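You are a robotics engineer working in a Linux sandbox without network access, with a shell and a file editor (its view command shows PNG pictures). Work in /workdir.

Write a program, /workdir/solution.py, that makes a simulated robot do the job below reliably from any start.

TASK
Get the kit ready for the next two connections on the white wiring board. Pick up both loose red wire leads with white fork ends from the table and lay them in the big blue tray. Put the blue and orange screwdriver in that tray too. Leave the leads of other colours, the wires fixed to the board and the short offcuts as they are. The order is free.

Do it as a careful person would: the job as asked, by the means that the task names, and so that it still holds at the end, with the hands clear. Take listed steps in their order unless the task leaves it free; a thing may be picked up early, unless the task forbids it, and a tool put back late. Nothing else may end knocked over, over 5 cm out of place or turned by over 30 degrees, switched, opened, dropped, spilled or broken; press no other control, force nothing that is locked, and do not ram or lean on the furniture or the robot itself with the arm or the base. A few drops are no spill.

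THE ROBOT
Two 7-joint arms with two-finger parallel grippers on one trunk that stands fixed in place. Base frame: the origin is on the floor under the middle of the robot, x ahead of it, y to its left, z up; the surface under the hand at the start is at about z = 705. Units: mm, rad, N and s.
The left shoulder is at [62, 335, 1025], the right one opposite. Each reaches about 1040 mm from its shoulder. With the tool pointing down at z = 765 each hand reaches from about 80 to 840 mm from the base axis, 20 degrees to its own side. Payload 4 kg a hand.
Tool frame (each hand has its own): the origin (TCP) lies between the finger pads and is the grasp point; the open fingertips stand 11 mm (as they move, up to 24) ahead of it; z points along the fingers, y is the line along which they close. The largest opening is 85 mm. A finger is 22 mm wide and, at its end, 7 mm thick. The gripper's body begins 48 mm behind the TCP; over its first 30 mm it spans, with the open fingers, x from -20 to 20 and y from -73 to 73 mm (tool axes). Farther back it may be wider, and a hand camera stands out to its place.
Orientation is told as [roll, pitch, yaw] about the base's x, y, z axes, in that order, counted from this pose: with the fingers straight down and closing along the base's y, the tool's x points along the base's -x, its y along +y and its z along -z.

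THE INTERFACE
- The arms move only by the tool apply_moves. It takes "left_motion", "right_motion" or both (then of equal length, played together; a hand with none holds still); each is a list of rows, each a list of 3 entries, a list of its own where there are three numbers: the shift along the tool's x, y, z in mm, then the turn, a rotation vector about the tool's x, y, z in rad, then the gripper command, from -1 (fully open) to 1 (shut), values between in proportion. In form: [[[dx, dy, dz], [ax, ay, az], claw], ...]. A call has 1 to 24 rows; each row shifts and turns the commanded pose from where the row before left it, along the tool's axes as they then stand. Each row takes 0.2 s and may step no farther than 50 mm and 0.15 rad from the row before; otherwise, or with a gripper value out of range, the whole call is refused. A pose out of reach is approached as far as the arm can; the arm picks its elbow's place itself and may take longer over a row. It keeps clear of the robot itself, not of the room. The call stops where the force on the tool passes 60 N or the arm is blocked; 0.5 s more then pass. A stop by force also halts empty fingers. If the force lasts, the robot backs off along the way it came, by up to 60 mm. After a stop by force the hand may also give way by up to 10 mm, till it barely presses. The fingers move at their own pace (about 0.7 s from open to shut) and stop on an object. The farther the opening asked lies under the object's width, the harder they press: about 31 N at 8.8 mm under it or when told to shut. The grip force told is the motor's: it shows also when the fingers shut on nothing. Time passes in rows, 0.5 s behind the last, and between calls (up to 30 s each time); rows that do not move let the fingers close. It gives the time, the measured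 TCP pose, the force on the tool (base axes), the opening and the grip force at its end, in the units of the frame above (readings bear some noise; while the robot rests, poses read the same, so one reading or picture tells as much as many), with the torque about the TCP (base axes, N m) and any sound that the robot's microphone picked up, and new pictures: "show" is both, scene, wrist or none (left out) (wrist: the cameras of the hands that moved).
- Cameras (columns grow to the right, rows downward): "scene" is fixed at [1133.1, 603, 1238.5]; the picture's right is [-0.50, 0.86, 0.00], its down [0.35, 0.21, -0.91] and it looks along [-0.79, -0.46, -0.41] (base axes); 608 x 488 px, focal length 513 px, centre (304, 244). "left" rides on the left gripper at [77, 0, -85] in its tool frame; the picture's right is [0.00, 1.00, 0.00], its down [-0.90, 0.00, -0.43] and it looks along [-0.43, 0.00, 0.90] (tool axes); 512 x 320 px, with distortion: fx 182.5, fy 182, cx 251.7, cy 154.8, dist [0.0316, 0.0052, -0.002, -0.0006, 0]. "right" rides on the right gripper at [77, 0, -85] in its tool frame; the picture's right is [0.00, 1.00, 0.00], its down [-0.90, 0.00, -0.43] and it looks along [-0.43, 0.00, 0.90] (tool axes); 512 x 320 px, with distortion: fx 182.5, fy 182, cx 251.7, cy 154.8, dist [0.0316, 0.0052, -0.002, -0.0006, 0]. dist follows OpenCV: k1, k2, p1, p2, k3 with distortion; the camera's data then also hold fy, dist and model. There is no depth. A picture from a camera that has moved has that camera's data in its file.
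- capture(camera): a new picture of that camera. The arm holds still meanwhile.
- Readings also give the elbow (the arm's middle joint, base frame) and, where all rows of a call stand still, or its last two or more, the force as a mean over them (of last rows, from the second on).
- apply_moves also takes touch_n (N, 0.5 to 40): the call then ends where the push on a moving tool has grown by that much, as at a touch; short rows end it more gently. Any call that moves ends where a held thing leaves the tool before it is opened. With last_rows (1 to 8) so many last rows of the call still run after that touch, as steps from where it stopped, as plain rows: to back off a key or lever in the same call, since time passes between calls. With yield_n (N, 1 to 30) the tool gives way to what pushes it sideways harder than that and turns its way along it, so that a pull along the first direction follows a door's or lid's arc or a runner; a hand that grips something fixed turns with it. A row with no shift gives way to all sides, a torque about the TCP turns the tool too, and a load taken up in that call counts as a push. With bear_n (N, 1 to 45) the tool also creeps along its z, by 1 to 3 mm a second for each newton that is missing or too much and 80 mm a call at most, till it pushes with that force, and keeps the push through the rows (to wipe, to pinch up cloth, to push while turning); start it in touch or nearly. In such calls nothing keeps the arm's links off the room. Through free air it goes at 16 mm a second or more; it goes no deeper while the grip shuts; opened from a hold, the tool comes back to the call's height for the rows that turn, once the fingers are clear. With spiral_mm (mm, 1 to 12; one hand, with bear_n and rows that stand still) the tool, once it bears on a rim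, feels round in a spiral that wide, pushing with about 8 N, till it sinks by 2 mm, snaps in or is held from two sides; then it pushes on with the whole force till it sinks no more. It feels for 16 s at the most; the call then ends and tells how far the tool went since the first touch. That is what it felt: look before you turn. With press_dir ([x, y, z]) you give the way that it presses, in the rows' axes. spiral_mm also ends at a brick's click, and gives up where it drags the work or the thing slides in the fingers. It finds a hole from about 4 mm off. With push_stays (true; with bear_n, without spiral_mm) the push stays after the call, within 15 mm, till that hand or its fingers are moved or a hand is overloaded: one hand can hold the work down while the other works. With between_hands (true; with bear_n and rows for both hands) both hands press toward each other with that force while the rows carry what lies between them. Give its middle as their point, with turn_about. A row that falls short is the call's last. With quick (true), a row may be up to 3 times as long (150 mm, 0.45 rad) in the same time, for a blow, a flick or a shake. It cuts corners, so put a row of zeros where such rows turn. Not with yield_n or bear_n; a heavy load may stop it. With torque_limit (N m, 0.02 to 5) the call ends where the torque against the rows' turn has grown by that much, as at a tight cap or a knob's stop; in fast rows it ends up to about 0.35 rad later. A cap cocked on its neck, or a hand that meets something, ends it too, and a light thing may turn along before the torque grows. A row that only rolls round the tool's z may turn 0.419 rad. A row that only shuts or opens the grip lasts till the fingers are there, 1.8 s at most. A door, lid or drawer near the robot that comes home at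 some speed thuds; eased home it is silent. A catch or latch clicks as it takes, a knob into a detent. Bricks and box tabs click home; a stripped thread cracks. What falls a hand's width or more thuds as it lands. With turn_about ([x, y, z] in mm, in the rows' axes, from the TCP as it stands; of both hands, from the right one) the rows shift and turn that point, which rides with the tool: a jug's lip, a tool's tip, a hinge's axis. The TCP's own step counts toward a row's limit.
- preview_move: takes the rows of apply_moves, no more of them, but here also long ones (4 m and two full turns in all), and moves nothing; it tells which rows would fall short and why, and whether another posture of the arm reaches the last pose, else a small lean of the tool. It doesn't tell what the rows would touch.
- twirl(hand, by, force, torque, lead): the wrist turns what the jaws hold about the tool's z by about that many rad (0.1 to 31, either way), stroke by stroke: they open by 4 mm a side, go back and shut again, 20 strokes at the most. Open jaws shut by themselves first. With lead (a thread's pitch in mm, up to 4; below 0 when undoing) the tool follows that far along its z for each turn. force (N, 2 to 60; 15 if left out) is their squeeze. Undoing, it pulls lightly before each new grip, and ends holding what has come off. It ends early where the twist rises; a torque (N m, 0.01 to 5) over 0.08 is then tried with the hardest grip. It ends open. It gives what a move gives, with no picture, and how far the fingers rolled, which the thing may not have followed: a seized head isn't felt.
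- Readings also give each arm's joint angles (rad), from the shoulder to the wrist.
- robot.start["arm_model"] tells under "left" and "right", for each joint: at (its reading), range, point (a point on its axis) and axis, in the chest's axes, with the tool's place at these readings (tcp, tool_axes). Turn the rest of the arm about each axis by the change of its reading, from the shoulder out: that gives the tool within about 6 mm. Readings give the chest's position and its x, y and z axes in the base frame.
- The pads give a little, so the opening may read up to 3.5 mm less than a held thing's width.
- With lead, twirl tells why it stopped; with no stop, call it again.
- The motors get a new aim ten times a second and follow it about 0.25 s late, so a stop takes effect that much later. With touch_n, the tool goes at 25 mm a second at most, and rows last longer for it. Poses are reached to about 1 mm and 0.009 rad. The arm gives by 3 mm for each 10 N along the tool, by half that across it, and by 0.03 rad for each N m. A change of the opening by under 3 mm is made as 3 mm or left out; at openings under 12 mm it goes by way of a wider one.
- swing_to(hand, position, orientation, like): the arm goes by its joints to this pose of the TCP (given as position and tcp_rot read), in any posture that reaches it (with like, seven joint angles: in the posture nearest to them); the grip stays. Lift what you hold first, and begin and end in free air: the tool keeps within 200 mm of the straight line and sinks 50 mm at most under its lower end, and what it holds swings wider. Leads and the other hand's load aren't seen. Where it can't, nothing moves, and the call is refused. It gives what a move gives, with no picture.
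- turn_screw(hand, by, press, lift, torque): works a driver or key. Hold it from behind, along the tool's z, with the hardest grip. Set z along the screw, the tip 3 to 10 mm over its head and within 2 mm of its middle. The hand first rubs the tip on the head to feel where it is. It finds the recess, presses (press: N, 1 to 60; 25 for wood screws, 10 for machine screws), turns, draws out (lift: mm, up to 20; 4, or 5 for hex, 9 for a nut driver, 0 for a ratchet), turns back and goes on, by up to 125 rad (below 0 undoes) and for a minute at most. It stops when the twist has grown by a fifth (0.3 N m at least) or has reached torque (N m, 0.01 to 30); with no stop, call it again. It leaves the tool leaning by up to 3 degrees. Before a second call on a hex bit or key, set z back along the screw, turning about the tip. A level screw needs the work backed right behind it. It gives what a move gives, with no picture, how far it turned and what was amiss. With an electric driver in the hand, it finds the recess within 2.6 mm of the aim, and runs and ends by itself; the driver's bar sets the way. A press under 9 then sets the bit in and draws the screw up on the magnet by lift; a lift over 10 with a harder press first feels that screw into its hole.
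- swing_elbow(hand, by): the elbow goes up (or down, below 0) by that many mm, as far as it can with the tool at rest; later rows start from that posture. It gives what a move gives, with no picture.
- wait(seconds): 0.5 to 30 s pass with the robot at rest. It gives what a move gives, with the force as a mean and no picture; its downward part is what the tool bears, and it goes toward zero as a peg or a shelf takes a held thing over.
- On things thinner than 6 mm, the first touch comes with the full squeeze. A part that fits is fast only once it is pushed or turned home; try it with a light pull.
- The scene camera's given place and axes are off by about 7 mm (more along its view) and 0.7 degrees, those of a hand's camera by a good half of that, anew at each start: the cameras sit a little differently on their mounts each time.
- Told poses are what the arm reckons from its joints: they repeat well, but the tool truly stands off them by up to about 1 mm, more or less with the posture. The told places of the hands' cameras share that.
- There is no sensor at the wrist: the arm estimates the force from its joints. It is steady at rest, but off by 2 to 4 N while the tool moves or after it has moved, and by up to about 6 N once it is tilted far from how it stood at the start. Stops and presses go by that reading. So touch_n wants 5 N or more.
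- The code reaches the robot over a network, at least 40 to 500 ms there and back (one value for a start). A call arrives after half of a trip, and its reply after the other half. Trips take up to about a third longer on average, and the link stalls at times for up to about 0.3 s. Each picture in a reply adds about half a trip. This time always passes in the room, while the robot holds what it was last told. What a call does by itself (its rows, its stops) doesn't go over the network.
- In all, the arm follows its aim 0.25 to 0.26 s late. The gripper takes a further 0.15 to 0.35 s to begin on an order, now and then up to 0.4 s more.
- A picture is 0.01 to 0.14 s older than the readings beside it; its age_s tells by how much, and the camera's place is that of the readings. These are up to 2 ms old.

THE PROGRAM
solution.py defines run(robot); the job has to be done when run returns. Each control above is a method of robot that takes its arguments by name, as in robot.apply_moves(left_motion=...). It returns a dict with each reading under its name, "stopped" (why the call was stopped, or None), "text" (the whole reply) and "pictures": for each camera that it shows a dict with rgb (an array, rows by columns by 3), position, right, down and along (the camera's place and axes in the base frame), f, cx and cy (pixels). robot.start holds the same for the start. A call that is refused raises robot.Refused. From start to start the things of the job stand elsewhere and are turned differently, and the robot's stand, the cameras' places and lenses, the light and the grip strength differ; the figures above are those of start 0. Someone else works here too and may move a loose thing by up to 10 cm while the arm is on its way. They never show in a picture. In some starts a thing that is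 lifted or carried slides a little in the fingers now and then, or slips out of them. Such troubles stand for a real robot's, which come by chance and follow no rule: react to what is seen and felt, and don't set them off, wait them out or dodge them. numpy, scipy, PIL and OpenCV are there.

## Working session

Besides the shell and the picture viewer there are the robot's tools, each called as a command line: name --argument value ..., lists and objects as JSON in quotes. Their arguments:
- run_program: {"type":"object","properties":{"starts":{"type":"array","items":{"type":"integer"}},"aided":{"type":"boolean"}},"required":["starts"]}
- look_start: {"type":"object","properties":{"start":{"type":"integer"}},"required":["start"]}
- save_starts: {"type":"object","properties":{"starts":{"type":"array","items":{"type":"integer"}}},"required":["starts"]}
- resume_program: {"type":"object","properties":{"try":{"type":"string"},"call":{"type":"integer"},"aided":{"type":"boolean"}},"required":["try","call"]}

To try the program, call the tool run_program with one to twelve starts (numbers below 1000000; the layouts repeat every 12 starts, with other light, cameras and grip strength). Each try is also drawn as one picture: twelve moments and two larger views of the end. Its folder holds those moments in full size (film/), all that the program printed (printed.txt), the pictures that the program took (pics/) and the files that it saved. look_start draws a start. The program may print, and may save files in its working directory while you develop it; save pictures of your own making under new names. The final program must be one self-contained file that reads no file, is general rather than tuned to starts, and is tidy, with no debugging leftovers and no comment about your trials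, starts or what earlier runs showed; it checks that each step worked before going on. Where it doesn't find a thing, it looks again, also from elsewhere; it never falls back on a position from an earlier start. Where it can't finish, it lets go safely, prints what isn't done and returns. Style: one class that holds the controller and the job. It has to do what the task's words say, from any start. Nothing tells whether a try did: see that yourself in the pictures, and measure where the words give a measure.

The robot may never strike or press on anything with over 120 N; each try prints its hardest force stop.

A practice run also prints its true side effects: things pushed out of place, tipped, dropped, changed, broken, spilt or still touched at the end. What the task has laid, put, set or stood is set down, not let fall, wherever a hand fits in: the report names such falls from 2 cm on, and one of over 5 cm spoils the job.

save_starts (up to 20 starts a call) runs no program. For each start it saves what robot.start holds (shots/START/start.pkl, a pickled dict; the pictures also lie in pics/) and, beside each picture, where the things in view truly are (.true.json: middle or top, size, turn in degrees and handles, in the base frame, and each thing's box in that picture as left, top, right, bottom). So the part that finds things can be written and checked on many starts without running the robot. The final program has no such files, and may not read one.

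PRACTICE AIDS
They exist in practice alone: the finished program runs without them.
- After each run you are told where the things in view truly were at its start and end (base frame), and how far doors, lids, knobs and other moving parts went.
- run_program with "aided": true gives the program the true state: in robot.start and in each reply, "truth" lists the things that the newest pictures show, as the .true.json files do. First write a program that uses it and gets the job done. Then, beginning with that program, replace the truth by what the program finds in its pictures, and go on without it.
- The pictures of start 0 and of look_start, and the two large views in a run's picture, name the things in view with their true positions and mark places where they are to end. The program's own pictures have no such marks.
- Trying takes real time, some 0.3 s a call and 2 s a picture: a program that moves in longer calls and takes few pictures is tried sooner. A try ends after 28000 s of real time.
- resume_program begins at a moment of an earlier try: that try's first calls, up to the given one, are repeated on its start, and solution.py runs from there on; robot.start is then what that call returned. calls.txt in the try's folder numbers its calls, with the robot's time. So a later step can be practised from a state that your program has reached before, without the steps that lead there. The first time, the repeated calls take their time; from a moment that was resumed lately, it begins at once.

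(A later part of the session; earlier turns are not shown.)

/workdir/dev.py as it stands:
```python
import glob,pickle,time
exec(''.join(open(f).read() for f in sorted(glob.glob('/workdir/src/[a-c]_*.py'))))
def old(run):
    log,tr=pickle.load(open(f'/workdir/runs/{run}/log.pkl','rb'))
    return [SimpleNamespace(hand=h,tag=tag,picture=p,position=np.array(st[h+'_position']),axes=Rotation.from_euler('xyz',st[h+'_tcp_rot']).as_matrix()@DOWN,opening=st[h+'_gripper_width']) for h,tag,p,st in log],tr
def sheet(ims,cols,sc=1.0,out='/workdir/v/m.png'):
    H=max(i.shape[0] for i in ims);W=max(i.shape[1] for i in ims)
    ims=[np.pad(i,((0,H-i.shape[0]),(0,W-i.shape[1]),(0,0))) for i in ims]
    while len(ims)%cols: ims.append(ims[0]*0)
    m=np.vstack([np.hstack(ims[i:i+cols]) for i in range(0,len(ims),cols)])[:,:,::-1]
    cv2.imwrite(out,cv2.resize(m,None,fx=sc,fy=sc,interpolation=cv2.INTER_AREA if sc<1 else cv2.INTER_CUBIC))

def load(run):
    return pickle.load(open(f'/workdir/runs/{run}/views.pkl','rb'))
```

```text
truly, at the start (base frame, mm): fork lead middle [604.0, 51.0, 709.0], turned 15.0 degrees; lead tray middle [418.0, -15.0, 720.0], turned 73.0 degrees; fork lead middle [317.0, 559.0, 708.0], turned 162.0 degrees; cross-head screwdriver middle [609.0, -362.0, 719.0], turned -31.0 degrees; right brass pad middle [651.0, 366.0, 749.0], slid to 0.0 (shut 0.0, open 0.0); left brass pad middle [651.0, 410.0, 749.0], slid to 0.0 (shut 0.0, open 0.0); test button middle [691.0, 407.0, 752.0], slid to -0.0 (shut 0.0, open 3.0); tester relay base middle [685.0, 452.0, 760.0], slid to 0.0 (shut 0.0, open 0.0); red wire length middle [588.0, -2.0, 711.0], turned to 0.0 degrees (shut 0.0, open 110.0); relay tester middle [685.0, 440.0, 726.0], turned 90.0 degrees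; tester dial middle [651.0, 504.0, 757.0], turned to 0.0 degrees (shut 0.0, open 80.0); blue wire length middle [743.0, 185.0, 707.0], turned to 0.0 degrees (shut 0.0, open 110.0); red wire length middle [610.0, 26.0, 710.0], turned to 0.0 degrees (shut 0.0, open 110.0); nine volt battery middle [721.0, 502.0, 773.0], turned 90.0 degrees; board wire middle [783.0, -81.0, 770.0], turned 90.0 degrees; plug-in relay middle [785.0, -133.0, 767.0], turned 90.0 degrees
truly, at the end (base frame, mm): fork lead middle [397.0, 97.0, 711.0], turned 67.0 degrees; lead tray middle [418.0, -15.0, 720.0], turned 73.0 degrees; fork lead middle [383.0, -85.0, 710.0], turned 6.0 degrees; cross-head screwdriver middle [456.0, -34.0, 722.0], turned 73.0 degrees; tester dial middle [651.0, 504.0, 757.0], turned to 0.0 degrees (shut 0.0, open 80.0); plug-in relay middle [646.0, 600.0, 718.0], turned 98.0 degrees; tester relay base middle [685.0, 452.0, 760.0], slid to 0.0 (shut 0.0, open 0.0); left brass pad middle [651.0, 410.0, 749.0], slid to 0.0 (shut 0.0, open 0.0); plug-in relay middle [683.0, 602.0, 718.0], turned 99.0 degrees; nine volt battery middle [656.0, 707.0, 715.0], turned 94.0 degrees; nine volt battery middle [721.0, 502.0, 773.0], turned 90.0 degrees; spares tray middle [685.0, 650.0, 717.0], turned 90.0 degrees; battery holder middle [721.0, 502.0, 753.0], slid to 0.0 (shut 0.0, open 0.0); right brass pad middle [651.0, 366.0, 749.0], slid to 0.0 (shut 0.0, open 0.0); relay tester middle [685.0, 440.0, 726.0], turned 90.0 degrees; scrap tray middle [675.0, 795.0, 719.0], turned 90.0 degrees
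truly, parts that move: right brass pad slides from 0 (shut) to 0 (open) mm: 0 at the start, 0 to 0 on the way, 0 at the end; left brass pad slides from 0 (shut) to 0 (open) mm: 0 at the start, 0 to 0 on the way, 0 at the end; test button slides from 0 (shut) to 3 (open) mm: -0 at the start, -0 to -0 on the way, -0 at the end; tester relay base slides from 0 (shut) to 0 (open) mm: 0 at the start, 0 to 0 on the way, 0 at the end; red wire length turns from 0 (shut) to 110 (open) degrees: 0 at the start, -0.3 to 0 on the way, -0.3 at the end; tester dial turns from 0 (shut) to 80 (open) degrees: 0 at the start, 0 to 0 on the way, 0 at the end; blue wire length turns from 0 (shut) to 110 (open) degrees: 0 at the start, 0 to 0 on the way, 0 at the end; red wire length turns from 0 (shut) to 110 (open) degrees: 0 at the start, 0 to 0 on the way, 0 at the end
Both red leads and the screwdriver lie in the tray.

start 10808: the program ran to its end; ended at 180 s after 84 calls; force stops 0; side effects: none; picture: runs/020_start10808/film.png
truly, at the start (base frame, mm): fork lead middle [712.0, 127.0, 709.0], turned 122.0 degrees; lead tray middle [485.0, -41.0, 720.0], turned 163.0 degrees; fork lead middle [535.0, 492.0, 708.0], turned 16.0 degrees; cross-head screwdriver middle [418.0, -402.0, 719.0], turned 167.0 degrees; right brass pad middle [651.0, 416.0, 749.0], slid to 0.0 (shut 0.0, open 0.0); left brass pad middle [651.0, 460.0, 749.0], slid to 0.0 (shut 0.0, open 0.0); test button middle [691.0, 457.0, 752.0], slid to -0.0 (shut 0.0, open 3.0); plug-in relay middle [785.0, -271.0, 767.0], turned 90.0 degrees; long clear terminal cover middle [767.0, -205.0, 750.0], turned 90.0 degrees; plug-in relay middle [785.0, -318.0, 767.0], turned 90.0 degrees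; tester relay base middle [685.0, 502.0, 760.0], slid to 0.0 (shut 0.0, open 0.0); red wire length middle [514.0, 467.0, 707.0], turned to 0.0 degrees (shut 0.0, open 110.0); third rear relay base middle [785.0, -271.0, 739.0], slid to -0.0 (shut 0.0, open 0.0); second rear relay base middle [785.0, -294.0, 739.0], slid to -0.0 (shut 0.0, open 0.0); board wire middle [809.0, -215.0, 757.0], turned 90.0 degrees; relay tester middle [685.0, 490.0, 726.0], turned 90.0 degrees
truly, at the end (base frame, mm): fork lead middle [553.0, -53.0, 711.0], turned 165.0 degrees; lead tray middle [485.0, -41.0, 720.0], turned 163.0 degrees; fork lead middle [419.0, -4.0, 710.0], turned -84.0 degrees; cross-head screwdriver middle [481.0, -83.0, 722.0], turned 162.0 degrees; tester dial middle [651.0, 554.0, 757.0], turned to 0.0 degrees (shut 0.0, open 80.0); left brass pad middle [651.0, 460.0, 749.0], slid to 0.0 (shut 0.0, open 0.0); tester relay base middle [685.0, 502.0, 760.0], slid to 0.0 (shut 0.0, open 0.0); nine volt battery middle [721.0, 552.0, 773.0], turned 90.0 degrees; right brass pad middle [651.0, 416.0, 749.0], slid to 0.0 (shut 0.0, open 0.0); test button middle [691.0, 457.0, 752.0], slid to -0.0 (shut 0.0, open 3.0); relay tester middle [685.0, 490.0, 726.0], turned 90.0 degrees; battery holder middle [721.0, 552.0, 753.0], slid to 0.0 (shut 0.0, open 0.0); spares tray middle [685.0, 700.0, 717.0], turned 90.0 degrees
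truly, parts that move: right brass pad slides from 0 (shut) to 0 (open) mm: 0 at the start, 0 to 0 on the way, 0 at the end; left brass pad slides from 0 (shut) to 0 (open) mm: 0 at the start, 0 to 0 on the way, 0 at the end; test button slides from 0 (shut) to 3 (open) mm: -0 at the start, -0 to -0 on the way, -0 at the end; tester relay base slides from 0 (shut) to 0 (open) mm: 0 at the start, 0 to 0 on the way, 0 at the end; red wire length turns from 0 (shut) to 110 (open) degrees: 0 at the start, 0 to 0.1 on the way, 0.1 at the end; third rear relay base slides from 0 (shut) to 0 (open) mm: -0 at the start, -0 to -0 on the way, -0 at the end; second rear relay base slides from 0 (shut) to 0 (open) mm: -0 at the start, -0 to -0 on the way, -0 at the end; first rear relay base slides from 0 (shut) to 0 (open) mm: -0 at the start, -0 to -0 on the way, -0 at the end
Both red leads and the screwdriver lie in the tray.

start 12009: the program ran to its end; ended at 176 s after 82 calls; force stops 0; side effects: none; picture: runs/020_start12009/film.png
truly, at the start (base frame, mm): fork lead middle [581.0, 127.0, 709.0], turned -5.0 degrees; lead tray middle [426.0, 70.0, 720.0], turned 104.0 degrees; fork lead middle [414.0, 519.0, 708.0], turned -160.0 degrees; cross-head screwdriver middle [398.0, -198.0, 719.0], turned -69.0 degrees; right brass pad middle [651.0, 366.0, 749.0], slid to 0.0 (shut 0.0, open 0.0); left brass pad middle [651.0, 410.0, 749.0], slid to 0.0 (shut 0.0, open 0.0); test button middle [691.0, 407.0, 752.0], slid to -0.0 (shut 0.0, open 3.0); tester relay base middle [685.0, 452.0, 760.0], slid to 0.0 (shut 0.0, open 0.0); red wire length middle [445.0, 468.0, 710.0], turned to 0.0 degrees (shut 0.0, open 110.0); tester dial middle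 [651.0, 504.0, 757.0], turned to 0.0 degrees (shut 0.0, open 80.0); red wire length middle [416.0, 482.0, 708.0], turned to -0.0 degrees (shut 0.0, open 110.0); relay tester middle [685.0, 440.0, 726.0], turned 90.0 degrees; nine volt battery middle [721.0, 502.0, 773.0], turned 90.0 degrees; battery holder middle [721.0, 502.0, 753.0], slid to 0.0 (shut 0.0, open 0.0); red wire length middle [433.0, 545.0, 707.0], turned to 0.0 degrees (shut 0.0, open 110.0); red wire length middle [555.0, 140.0, 709.0], turned to 0.1 degrees (shut 0.0, open 110.0)
truly, at the end (base frame, mm): fork lead middle [499.0, 18.0, 710.0], turned -2.0 degrees; lead tray middle [426.0, 70.0, 720.0], turned 104.0 degrees; fork lead middle [466.0, 159.0, 710.0], turned 68.0 degrees; cross-head screwdriver middle [389.0, 44.0, 721.0], turned -75.0 degrees; tester dial middle [651.0, 504.0, 757.0], turned to 0.0 degrees (shut 0.0, open 80.0); tester relay base middle [685.0, 452.0, 760.0], slid to 0.0 (shut 0.0, open 0.0); left brass pad middle [651.0, 410.0, 749.0], slid to 0.0 (shut 0.0, open 0.0); nine volt battery middle [656.0, 707.0, 715.0], turned 94.0 degrees; nine volt battery middle [721.0, 502.0, 773.0], turned 90.0 degrees; spares tray middle [685.0, 650.0, 717.0], turned 90.0 degrees; right brass pad middle [651.0, 366.0, 749.0], slid to 0.0 (shut 0.0, open 0.0); relay tester middle [685.0, 440.0, 726.0], turned 90.0 degrees; test button middle [691.0, 407.0, 752.0], slid to -0.0 (shut 0.0, open 3.0); scrap tray middle [675.0, 795.0, 719.0], turned 90.0 degrees
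truly, parts that move: right brass pad slides from 0 (shut) to 0 (open) mm: 0 at the start, 0 to 0 on the way, 0 at the end; left brass pad slides from 0 (shut) to 0 (open) mm: 0 at the start, 0 to 0 on the way, 0 at the end; test button slides from 0 (shut) to 3 (open) mm: -0 at the start, -0 to -0 on the way, -0 at the end; tester relay base slides from 0 (shut) to 0 (open) mm: 0 at the start, 0 to 0 on the way, 0 at the end; red wire length turns from 0 (shut) to 110 (open) degrees: 0 at the start, 0 to 0 on the way, 0 at the end; tester dial turns from 0 (shut) to 80 (open) degrees: 0 at the start, 0 to 0 on the way, 0 at the end; red wire length turns from 0 (shut) to 110 (open) degrees: -0 at the start, -0 to 0.2 on the way, 0.2 at the end; battery holder slides from 0 (shut) to 0 (open) mm: 0 at the start, 0 to 0 on the way, 0 at the end
Both red leads and the screwdriver lie in the tray.

start 13210: the program ran to its end; ended at 199 s after 84 calls; force stops 0; side effects: none; picture: runs/020_start13210/film.png
truly, at the start (base frame, mm): fork lead middle [642.0, 74.0, 709.0], turned 57.0 degrees; lead tray middle [394.0, -94.0, 720.0], turned 91.0 degrees; fork lead middle [409.0, 285.0, 708.0], turned -19.0 degrees; cross-head screwdriver middle [393.0, -352.0, 719.0], turned -160.0 degrees; right brass pad middle [601.0, 366.0, 749.0], slid to 0.0 (shut 0.0, open 0.0); long clear terminal cover middle [717.0, -256.0, 750.0], turned 90.0 degrees; red wire length middle [430.0, 315.0, 708.0], turned to -0.0 degrees (shut 0.0, open 110.0); plug-in relay middle [735.0, -133.0, 767.0], turned 90.0 degrees; red wire length middle [377.0, 276.0, 707.0], turned to 0.0 degrees (shut 0.0, open 110.0); plug-in relay middle [735.0, -321.0, 767.0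], turned 90.0 degrees; red wire length middle [416.0, 344.0, 710.0], turned to 0.0 degrees (shut 0.0, open 110.0); left brass pad middle [601.0, 410.0, 749.0], slid to 0.0 (shut 0.0, open 0.0); board wire middle [756.0, -210.0, 766.0], turned 90.0 degrees; blue wire length middle [752.0, -171.0, 767.0], turned to -0.0 degrees (shut 0.0, open 110.0); black wire length middle [755.0, -166.0, 761.0], turned to -0.0 degrees (shut 0.0, open 110.0); board wire middle [733.0, -81.0, 770.0], turned 90.0 degrees
truly, at the end (base frame, mm): fork lead middle [341.0, 4.0, 710.0], turned 86.0 degrees; lead tray middle [394.0, -94.0, 720.0], turned 91.0 degrees; fork lead middle [356.0, -148.0, 710.0], turned -165.0 degrees; cross-head screwdriver middle [436.0, -108.0, 721.0], turned -88.0 degrees; tester relay base middle [635.0, 452.0, 760.0], slid to 0.0 (shut 0.0, open 0.0); nine volt battery middle [671.0, 502.0, 773.0], turned 90.0 degrees; left brass pad middle [601.0, 410.0, 749.0], slid to 0.0 (shut 0.0, open 0.0); nine volt battery middle [606.0, 707.0, 715.0], turned 94.0 degrees; spares tray middle [635.0, 650.0, 717.0], turned 90.0 degrees; relay tester middle [635.0, 440.0, 726.0], turned 90.0 degrees; test button middle [641.0, 407.0, 752.0], slid to -0.0 (shut 0.0, open 3.0); right brass pad middle [601.0, 366.0, 749.0], slid to 0.0 (shut 0.0, open 0.0); scrap tray middle [625.0, 795.0, 719.0], turned 90.0 degrees
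truly, parts that move: right brass pad slides from 0 (shut) to 0 (open) mm: 0 at the start, 0 to 0 on the way, 0 at the end; red wire length turns from 0 (shut) to 110 (open) degrees: -0 at the start, -0 to -0 on the way, -0 at the end; red wire length turns from 0 (shut) to 110 (open) degrees: 0 at the start, 0 to 0 on the way, 0 at the end; red wire length turns from 0 (shut) to 110 (open) degrees: 0 at the start, 0 to 0 on the way, 0 at the end; left brass pad slides from 0 (shut) to 0 (open) mm: 0 at the start, 0 to 0 on the way, 0 at the end; blue wire length turns from 0 (shut) to 110 (open) degrees: -0 at the start, -0 to -0 on the way, 0 at the end; black wire length turns from 0 (shut) to 110 (open) degrees: -0 at the start, -0 to -0 on the way, 0 at the end; tester dial turns from 0 (shut) to 80 (open) degrees: 0 at the start, 0 to 0 on the way, 0 at the end
Both red leads and the screwdriver lie in the tray.

start 14411: the program ran to its end; ended at 195 s after 85 calls; force stops 0; side effects: none; picture: runs/020_start14411/film.png
truly, at the start (base frame, mm): lead tray middle [529.0, -77.0, 720.0], turned 155.0 degrees; cross-head screwdriver middle [375.0, -382.0, 719.0], turned 105.0 degrees; right brass pad middle [651.0, 316.0, 749.0], slid to 0.0 (shut 0.0, open 0.0); long clear terminal cover middle [767.0, -306.0, 750.0], turned 90.0 degrees; red wire length middle [352.0, 229.0, 709.0], turned to -0.0 degrees (shut 0.0, open 110.0); plug-in relay middle [785.0, -371.0, 767.0], turned 90.0 degrees; left brass pad middle [651.0, 360.0, 749.0], slid to 0.0 (shut 0.0, open 0.0); plug-in relay middle [785.0, -183.0, 767.0], turned 90.0 degrees; red wire length middle [727.0, 142.0, 711.0], turned to -0.0 degrees (shut 0.0, open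 110.0); red wire length middle [729.0, 108.0, 710.0], turned to 0.0 degrees (shut 0.0, open 110.0); board wire middle [806.0, -260.0, 766.0], turned 90.0 degrees; red wire length middle [354.0, 261.0, 708.0], turned to 0.0 degrees (shut 0.0, open 110.0); blue wire length middle [802.0, -221.0, 767.0], turned to -0.0 degrees (shut 0.0, open 110.0); plug-in relay middle [785.0, -418.0, 767.0], turned 90.0 degrees; test button middle [691.0, 357.0, 752.0], slid to -0.0 (shut 0.0, open 3.0); fourth rear relay base middle [785.0, -240.0, 738.0], slid to -0.0 (shut 0.0, open 0.0)
truly, at the end (base frame, mm): fork lead middle [618.0, -106.0, 710.0], turned -122.0 degrees; lead tray middle [530.0, -78.0, 720.0], turned 155.0 degrees; fork lead middle [464.0, -31.0, 710.0], turned -92.0 degrees; cross-head screwdriver middle [497.0, -109.0, 722.0], turned 155.0 degrees; tester dial middle [651.0, 454.0, 757.0], turned to 0.0 degrees (shut 0.0, open 80.0); nine volt battery middle [656.0, 657.0, 715.0], turned 94.0 degrees; spares tray middle [685.0, 600.0, 717.0], turned 90.0 degrees; nine volt battery middle [721.0, 452.0, 773.0], turned 90.0 degrees; tester relay base middle [685.0, 402.0, 760.0], slid to 0.0 (shut 0.0, open 0.0); left brass pad middle [651.0, 360.0, 749.0], slid to 0.0 (shut 0.0, open 0.0); scrap tray middle [675.0, 745.0, 719.0], turned 90.0 degrees; battery holder middle [721.0, 452.0, 753.0], slid to 0.0 (shut 0.0, open 0.0); scorched relay middle [727.0, 627.0, 718.0], turned 98.0 degrees; relay tester middle [685.0, 390.0, 726.0], turned 90.0 degrees; test button middle [691.0, 357.0, 752.0], slid to -0.0 (shut 0.0, open 3.0); right brass pad middle [651.0, 316.0, 749.0], slid to 0.0 (shut 0.0, open 0.0)
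truly, parts that move: right brass pad slides from 0 (shut) to 0 (open) mm: 0 at the start, 0 to 0 on the way, 0 at the end; red wire length turns from 0 (shut) to 110 (open) degrees: -0 at the start, -0 to -0 on the way, -0 at the end; left brass pad slides from 0 (shut) to 0 (open) mm: 0 at the start, 0 to 0 on the way, 0 at the end; red wire length turns from 0 (shut) to 110 (open) degrees: -0 at the start, -0 to -0 on the way, -0 at the end; red wire length turns from 0 (shut) to 110 (open) degrees: 0 at the start, 0 to 0 on the way, 0 at the end; red wire length turns from 0 (shut) to 110 (open) degrees: 0 at the start, 0 to 0 on the way, 0 at the end; blue wire length turns from 0 (shut) to 110 (open) degrees: -0 at the start, -0 to 0.3 on the way, 0.3 at the end; test button slides from 0 (shut) to 3 (open) mm: -0 at the start, -0 to -0 on the way, -0 at the end
Both red leads and the screwdriver lie in the tray.
```

```bash
cd /workdir && python3 - <<'E'
from dev import *
ims=[]
for d in sorted(glob.glob('runs/020_*'),key=lambda d:int(d.split('start')[1])):
    f=sorted(glob.glob(d+'/pics/*.png'))[-1]
    im=cv2.imread(f)[:240,70:440,::-1].copy(); cv2.putText(im,d.split('_')[1],(2,12),0,0.45,(0,255,0)); ims.append(im)
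sheet(ims,4)
E
cat src/[a-d]_*.py | cmp - solution.py && echo final build in place
```

```text
final build in place
```

View /workdir/v/m.png

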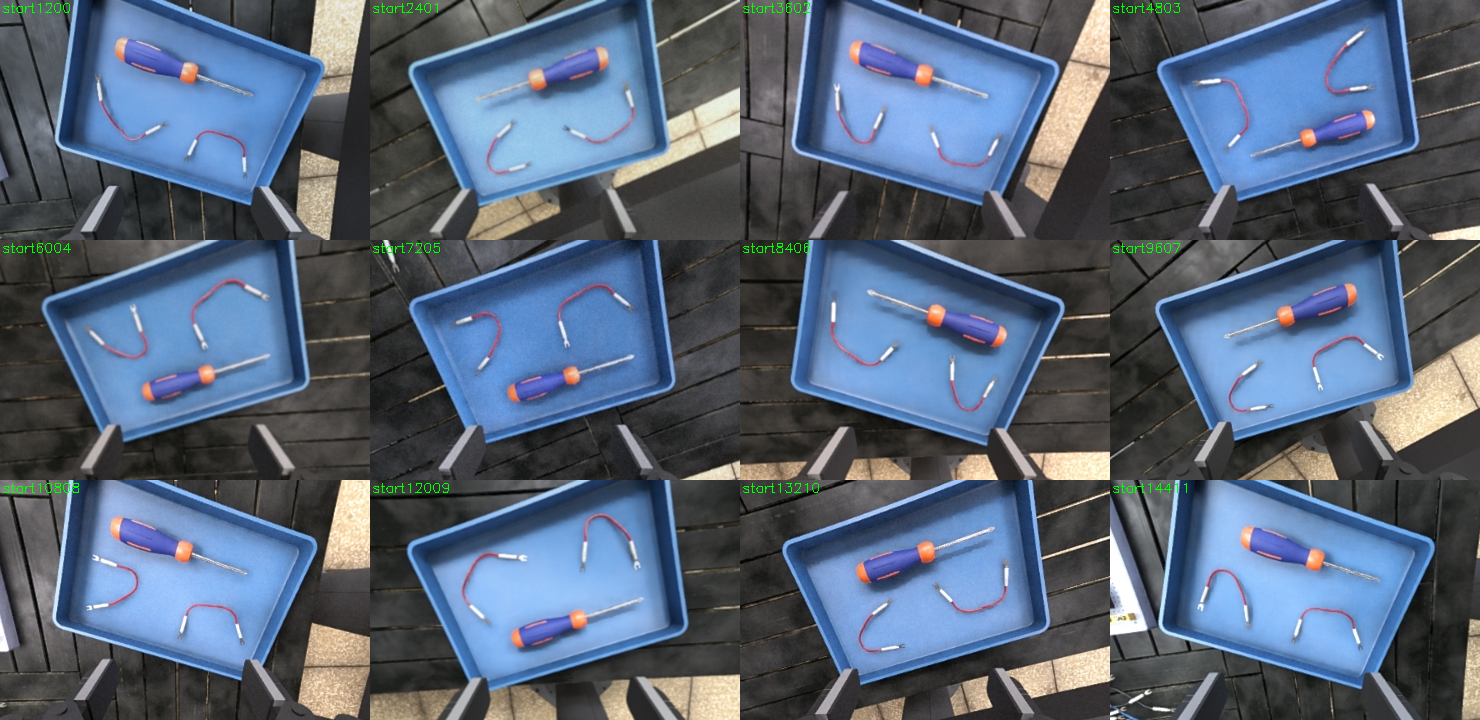

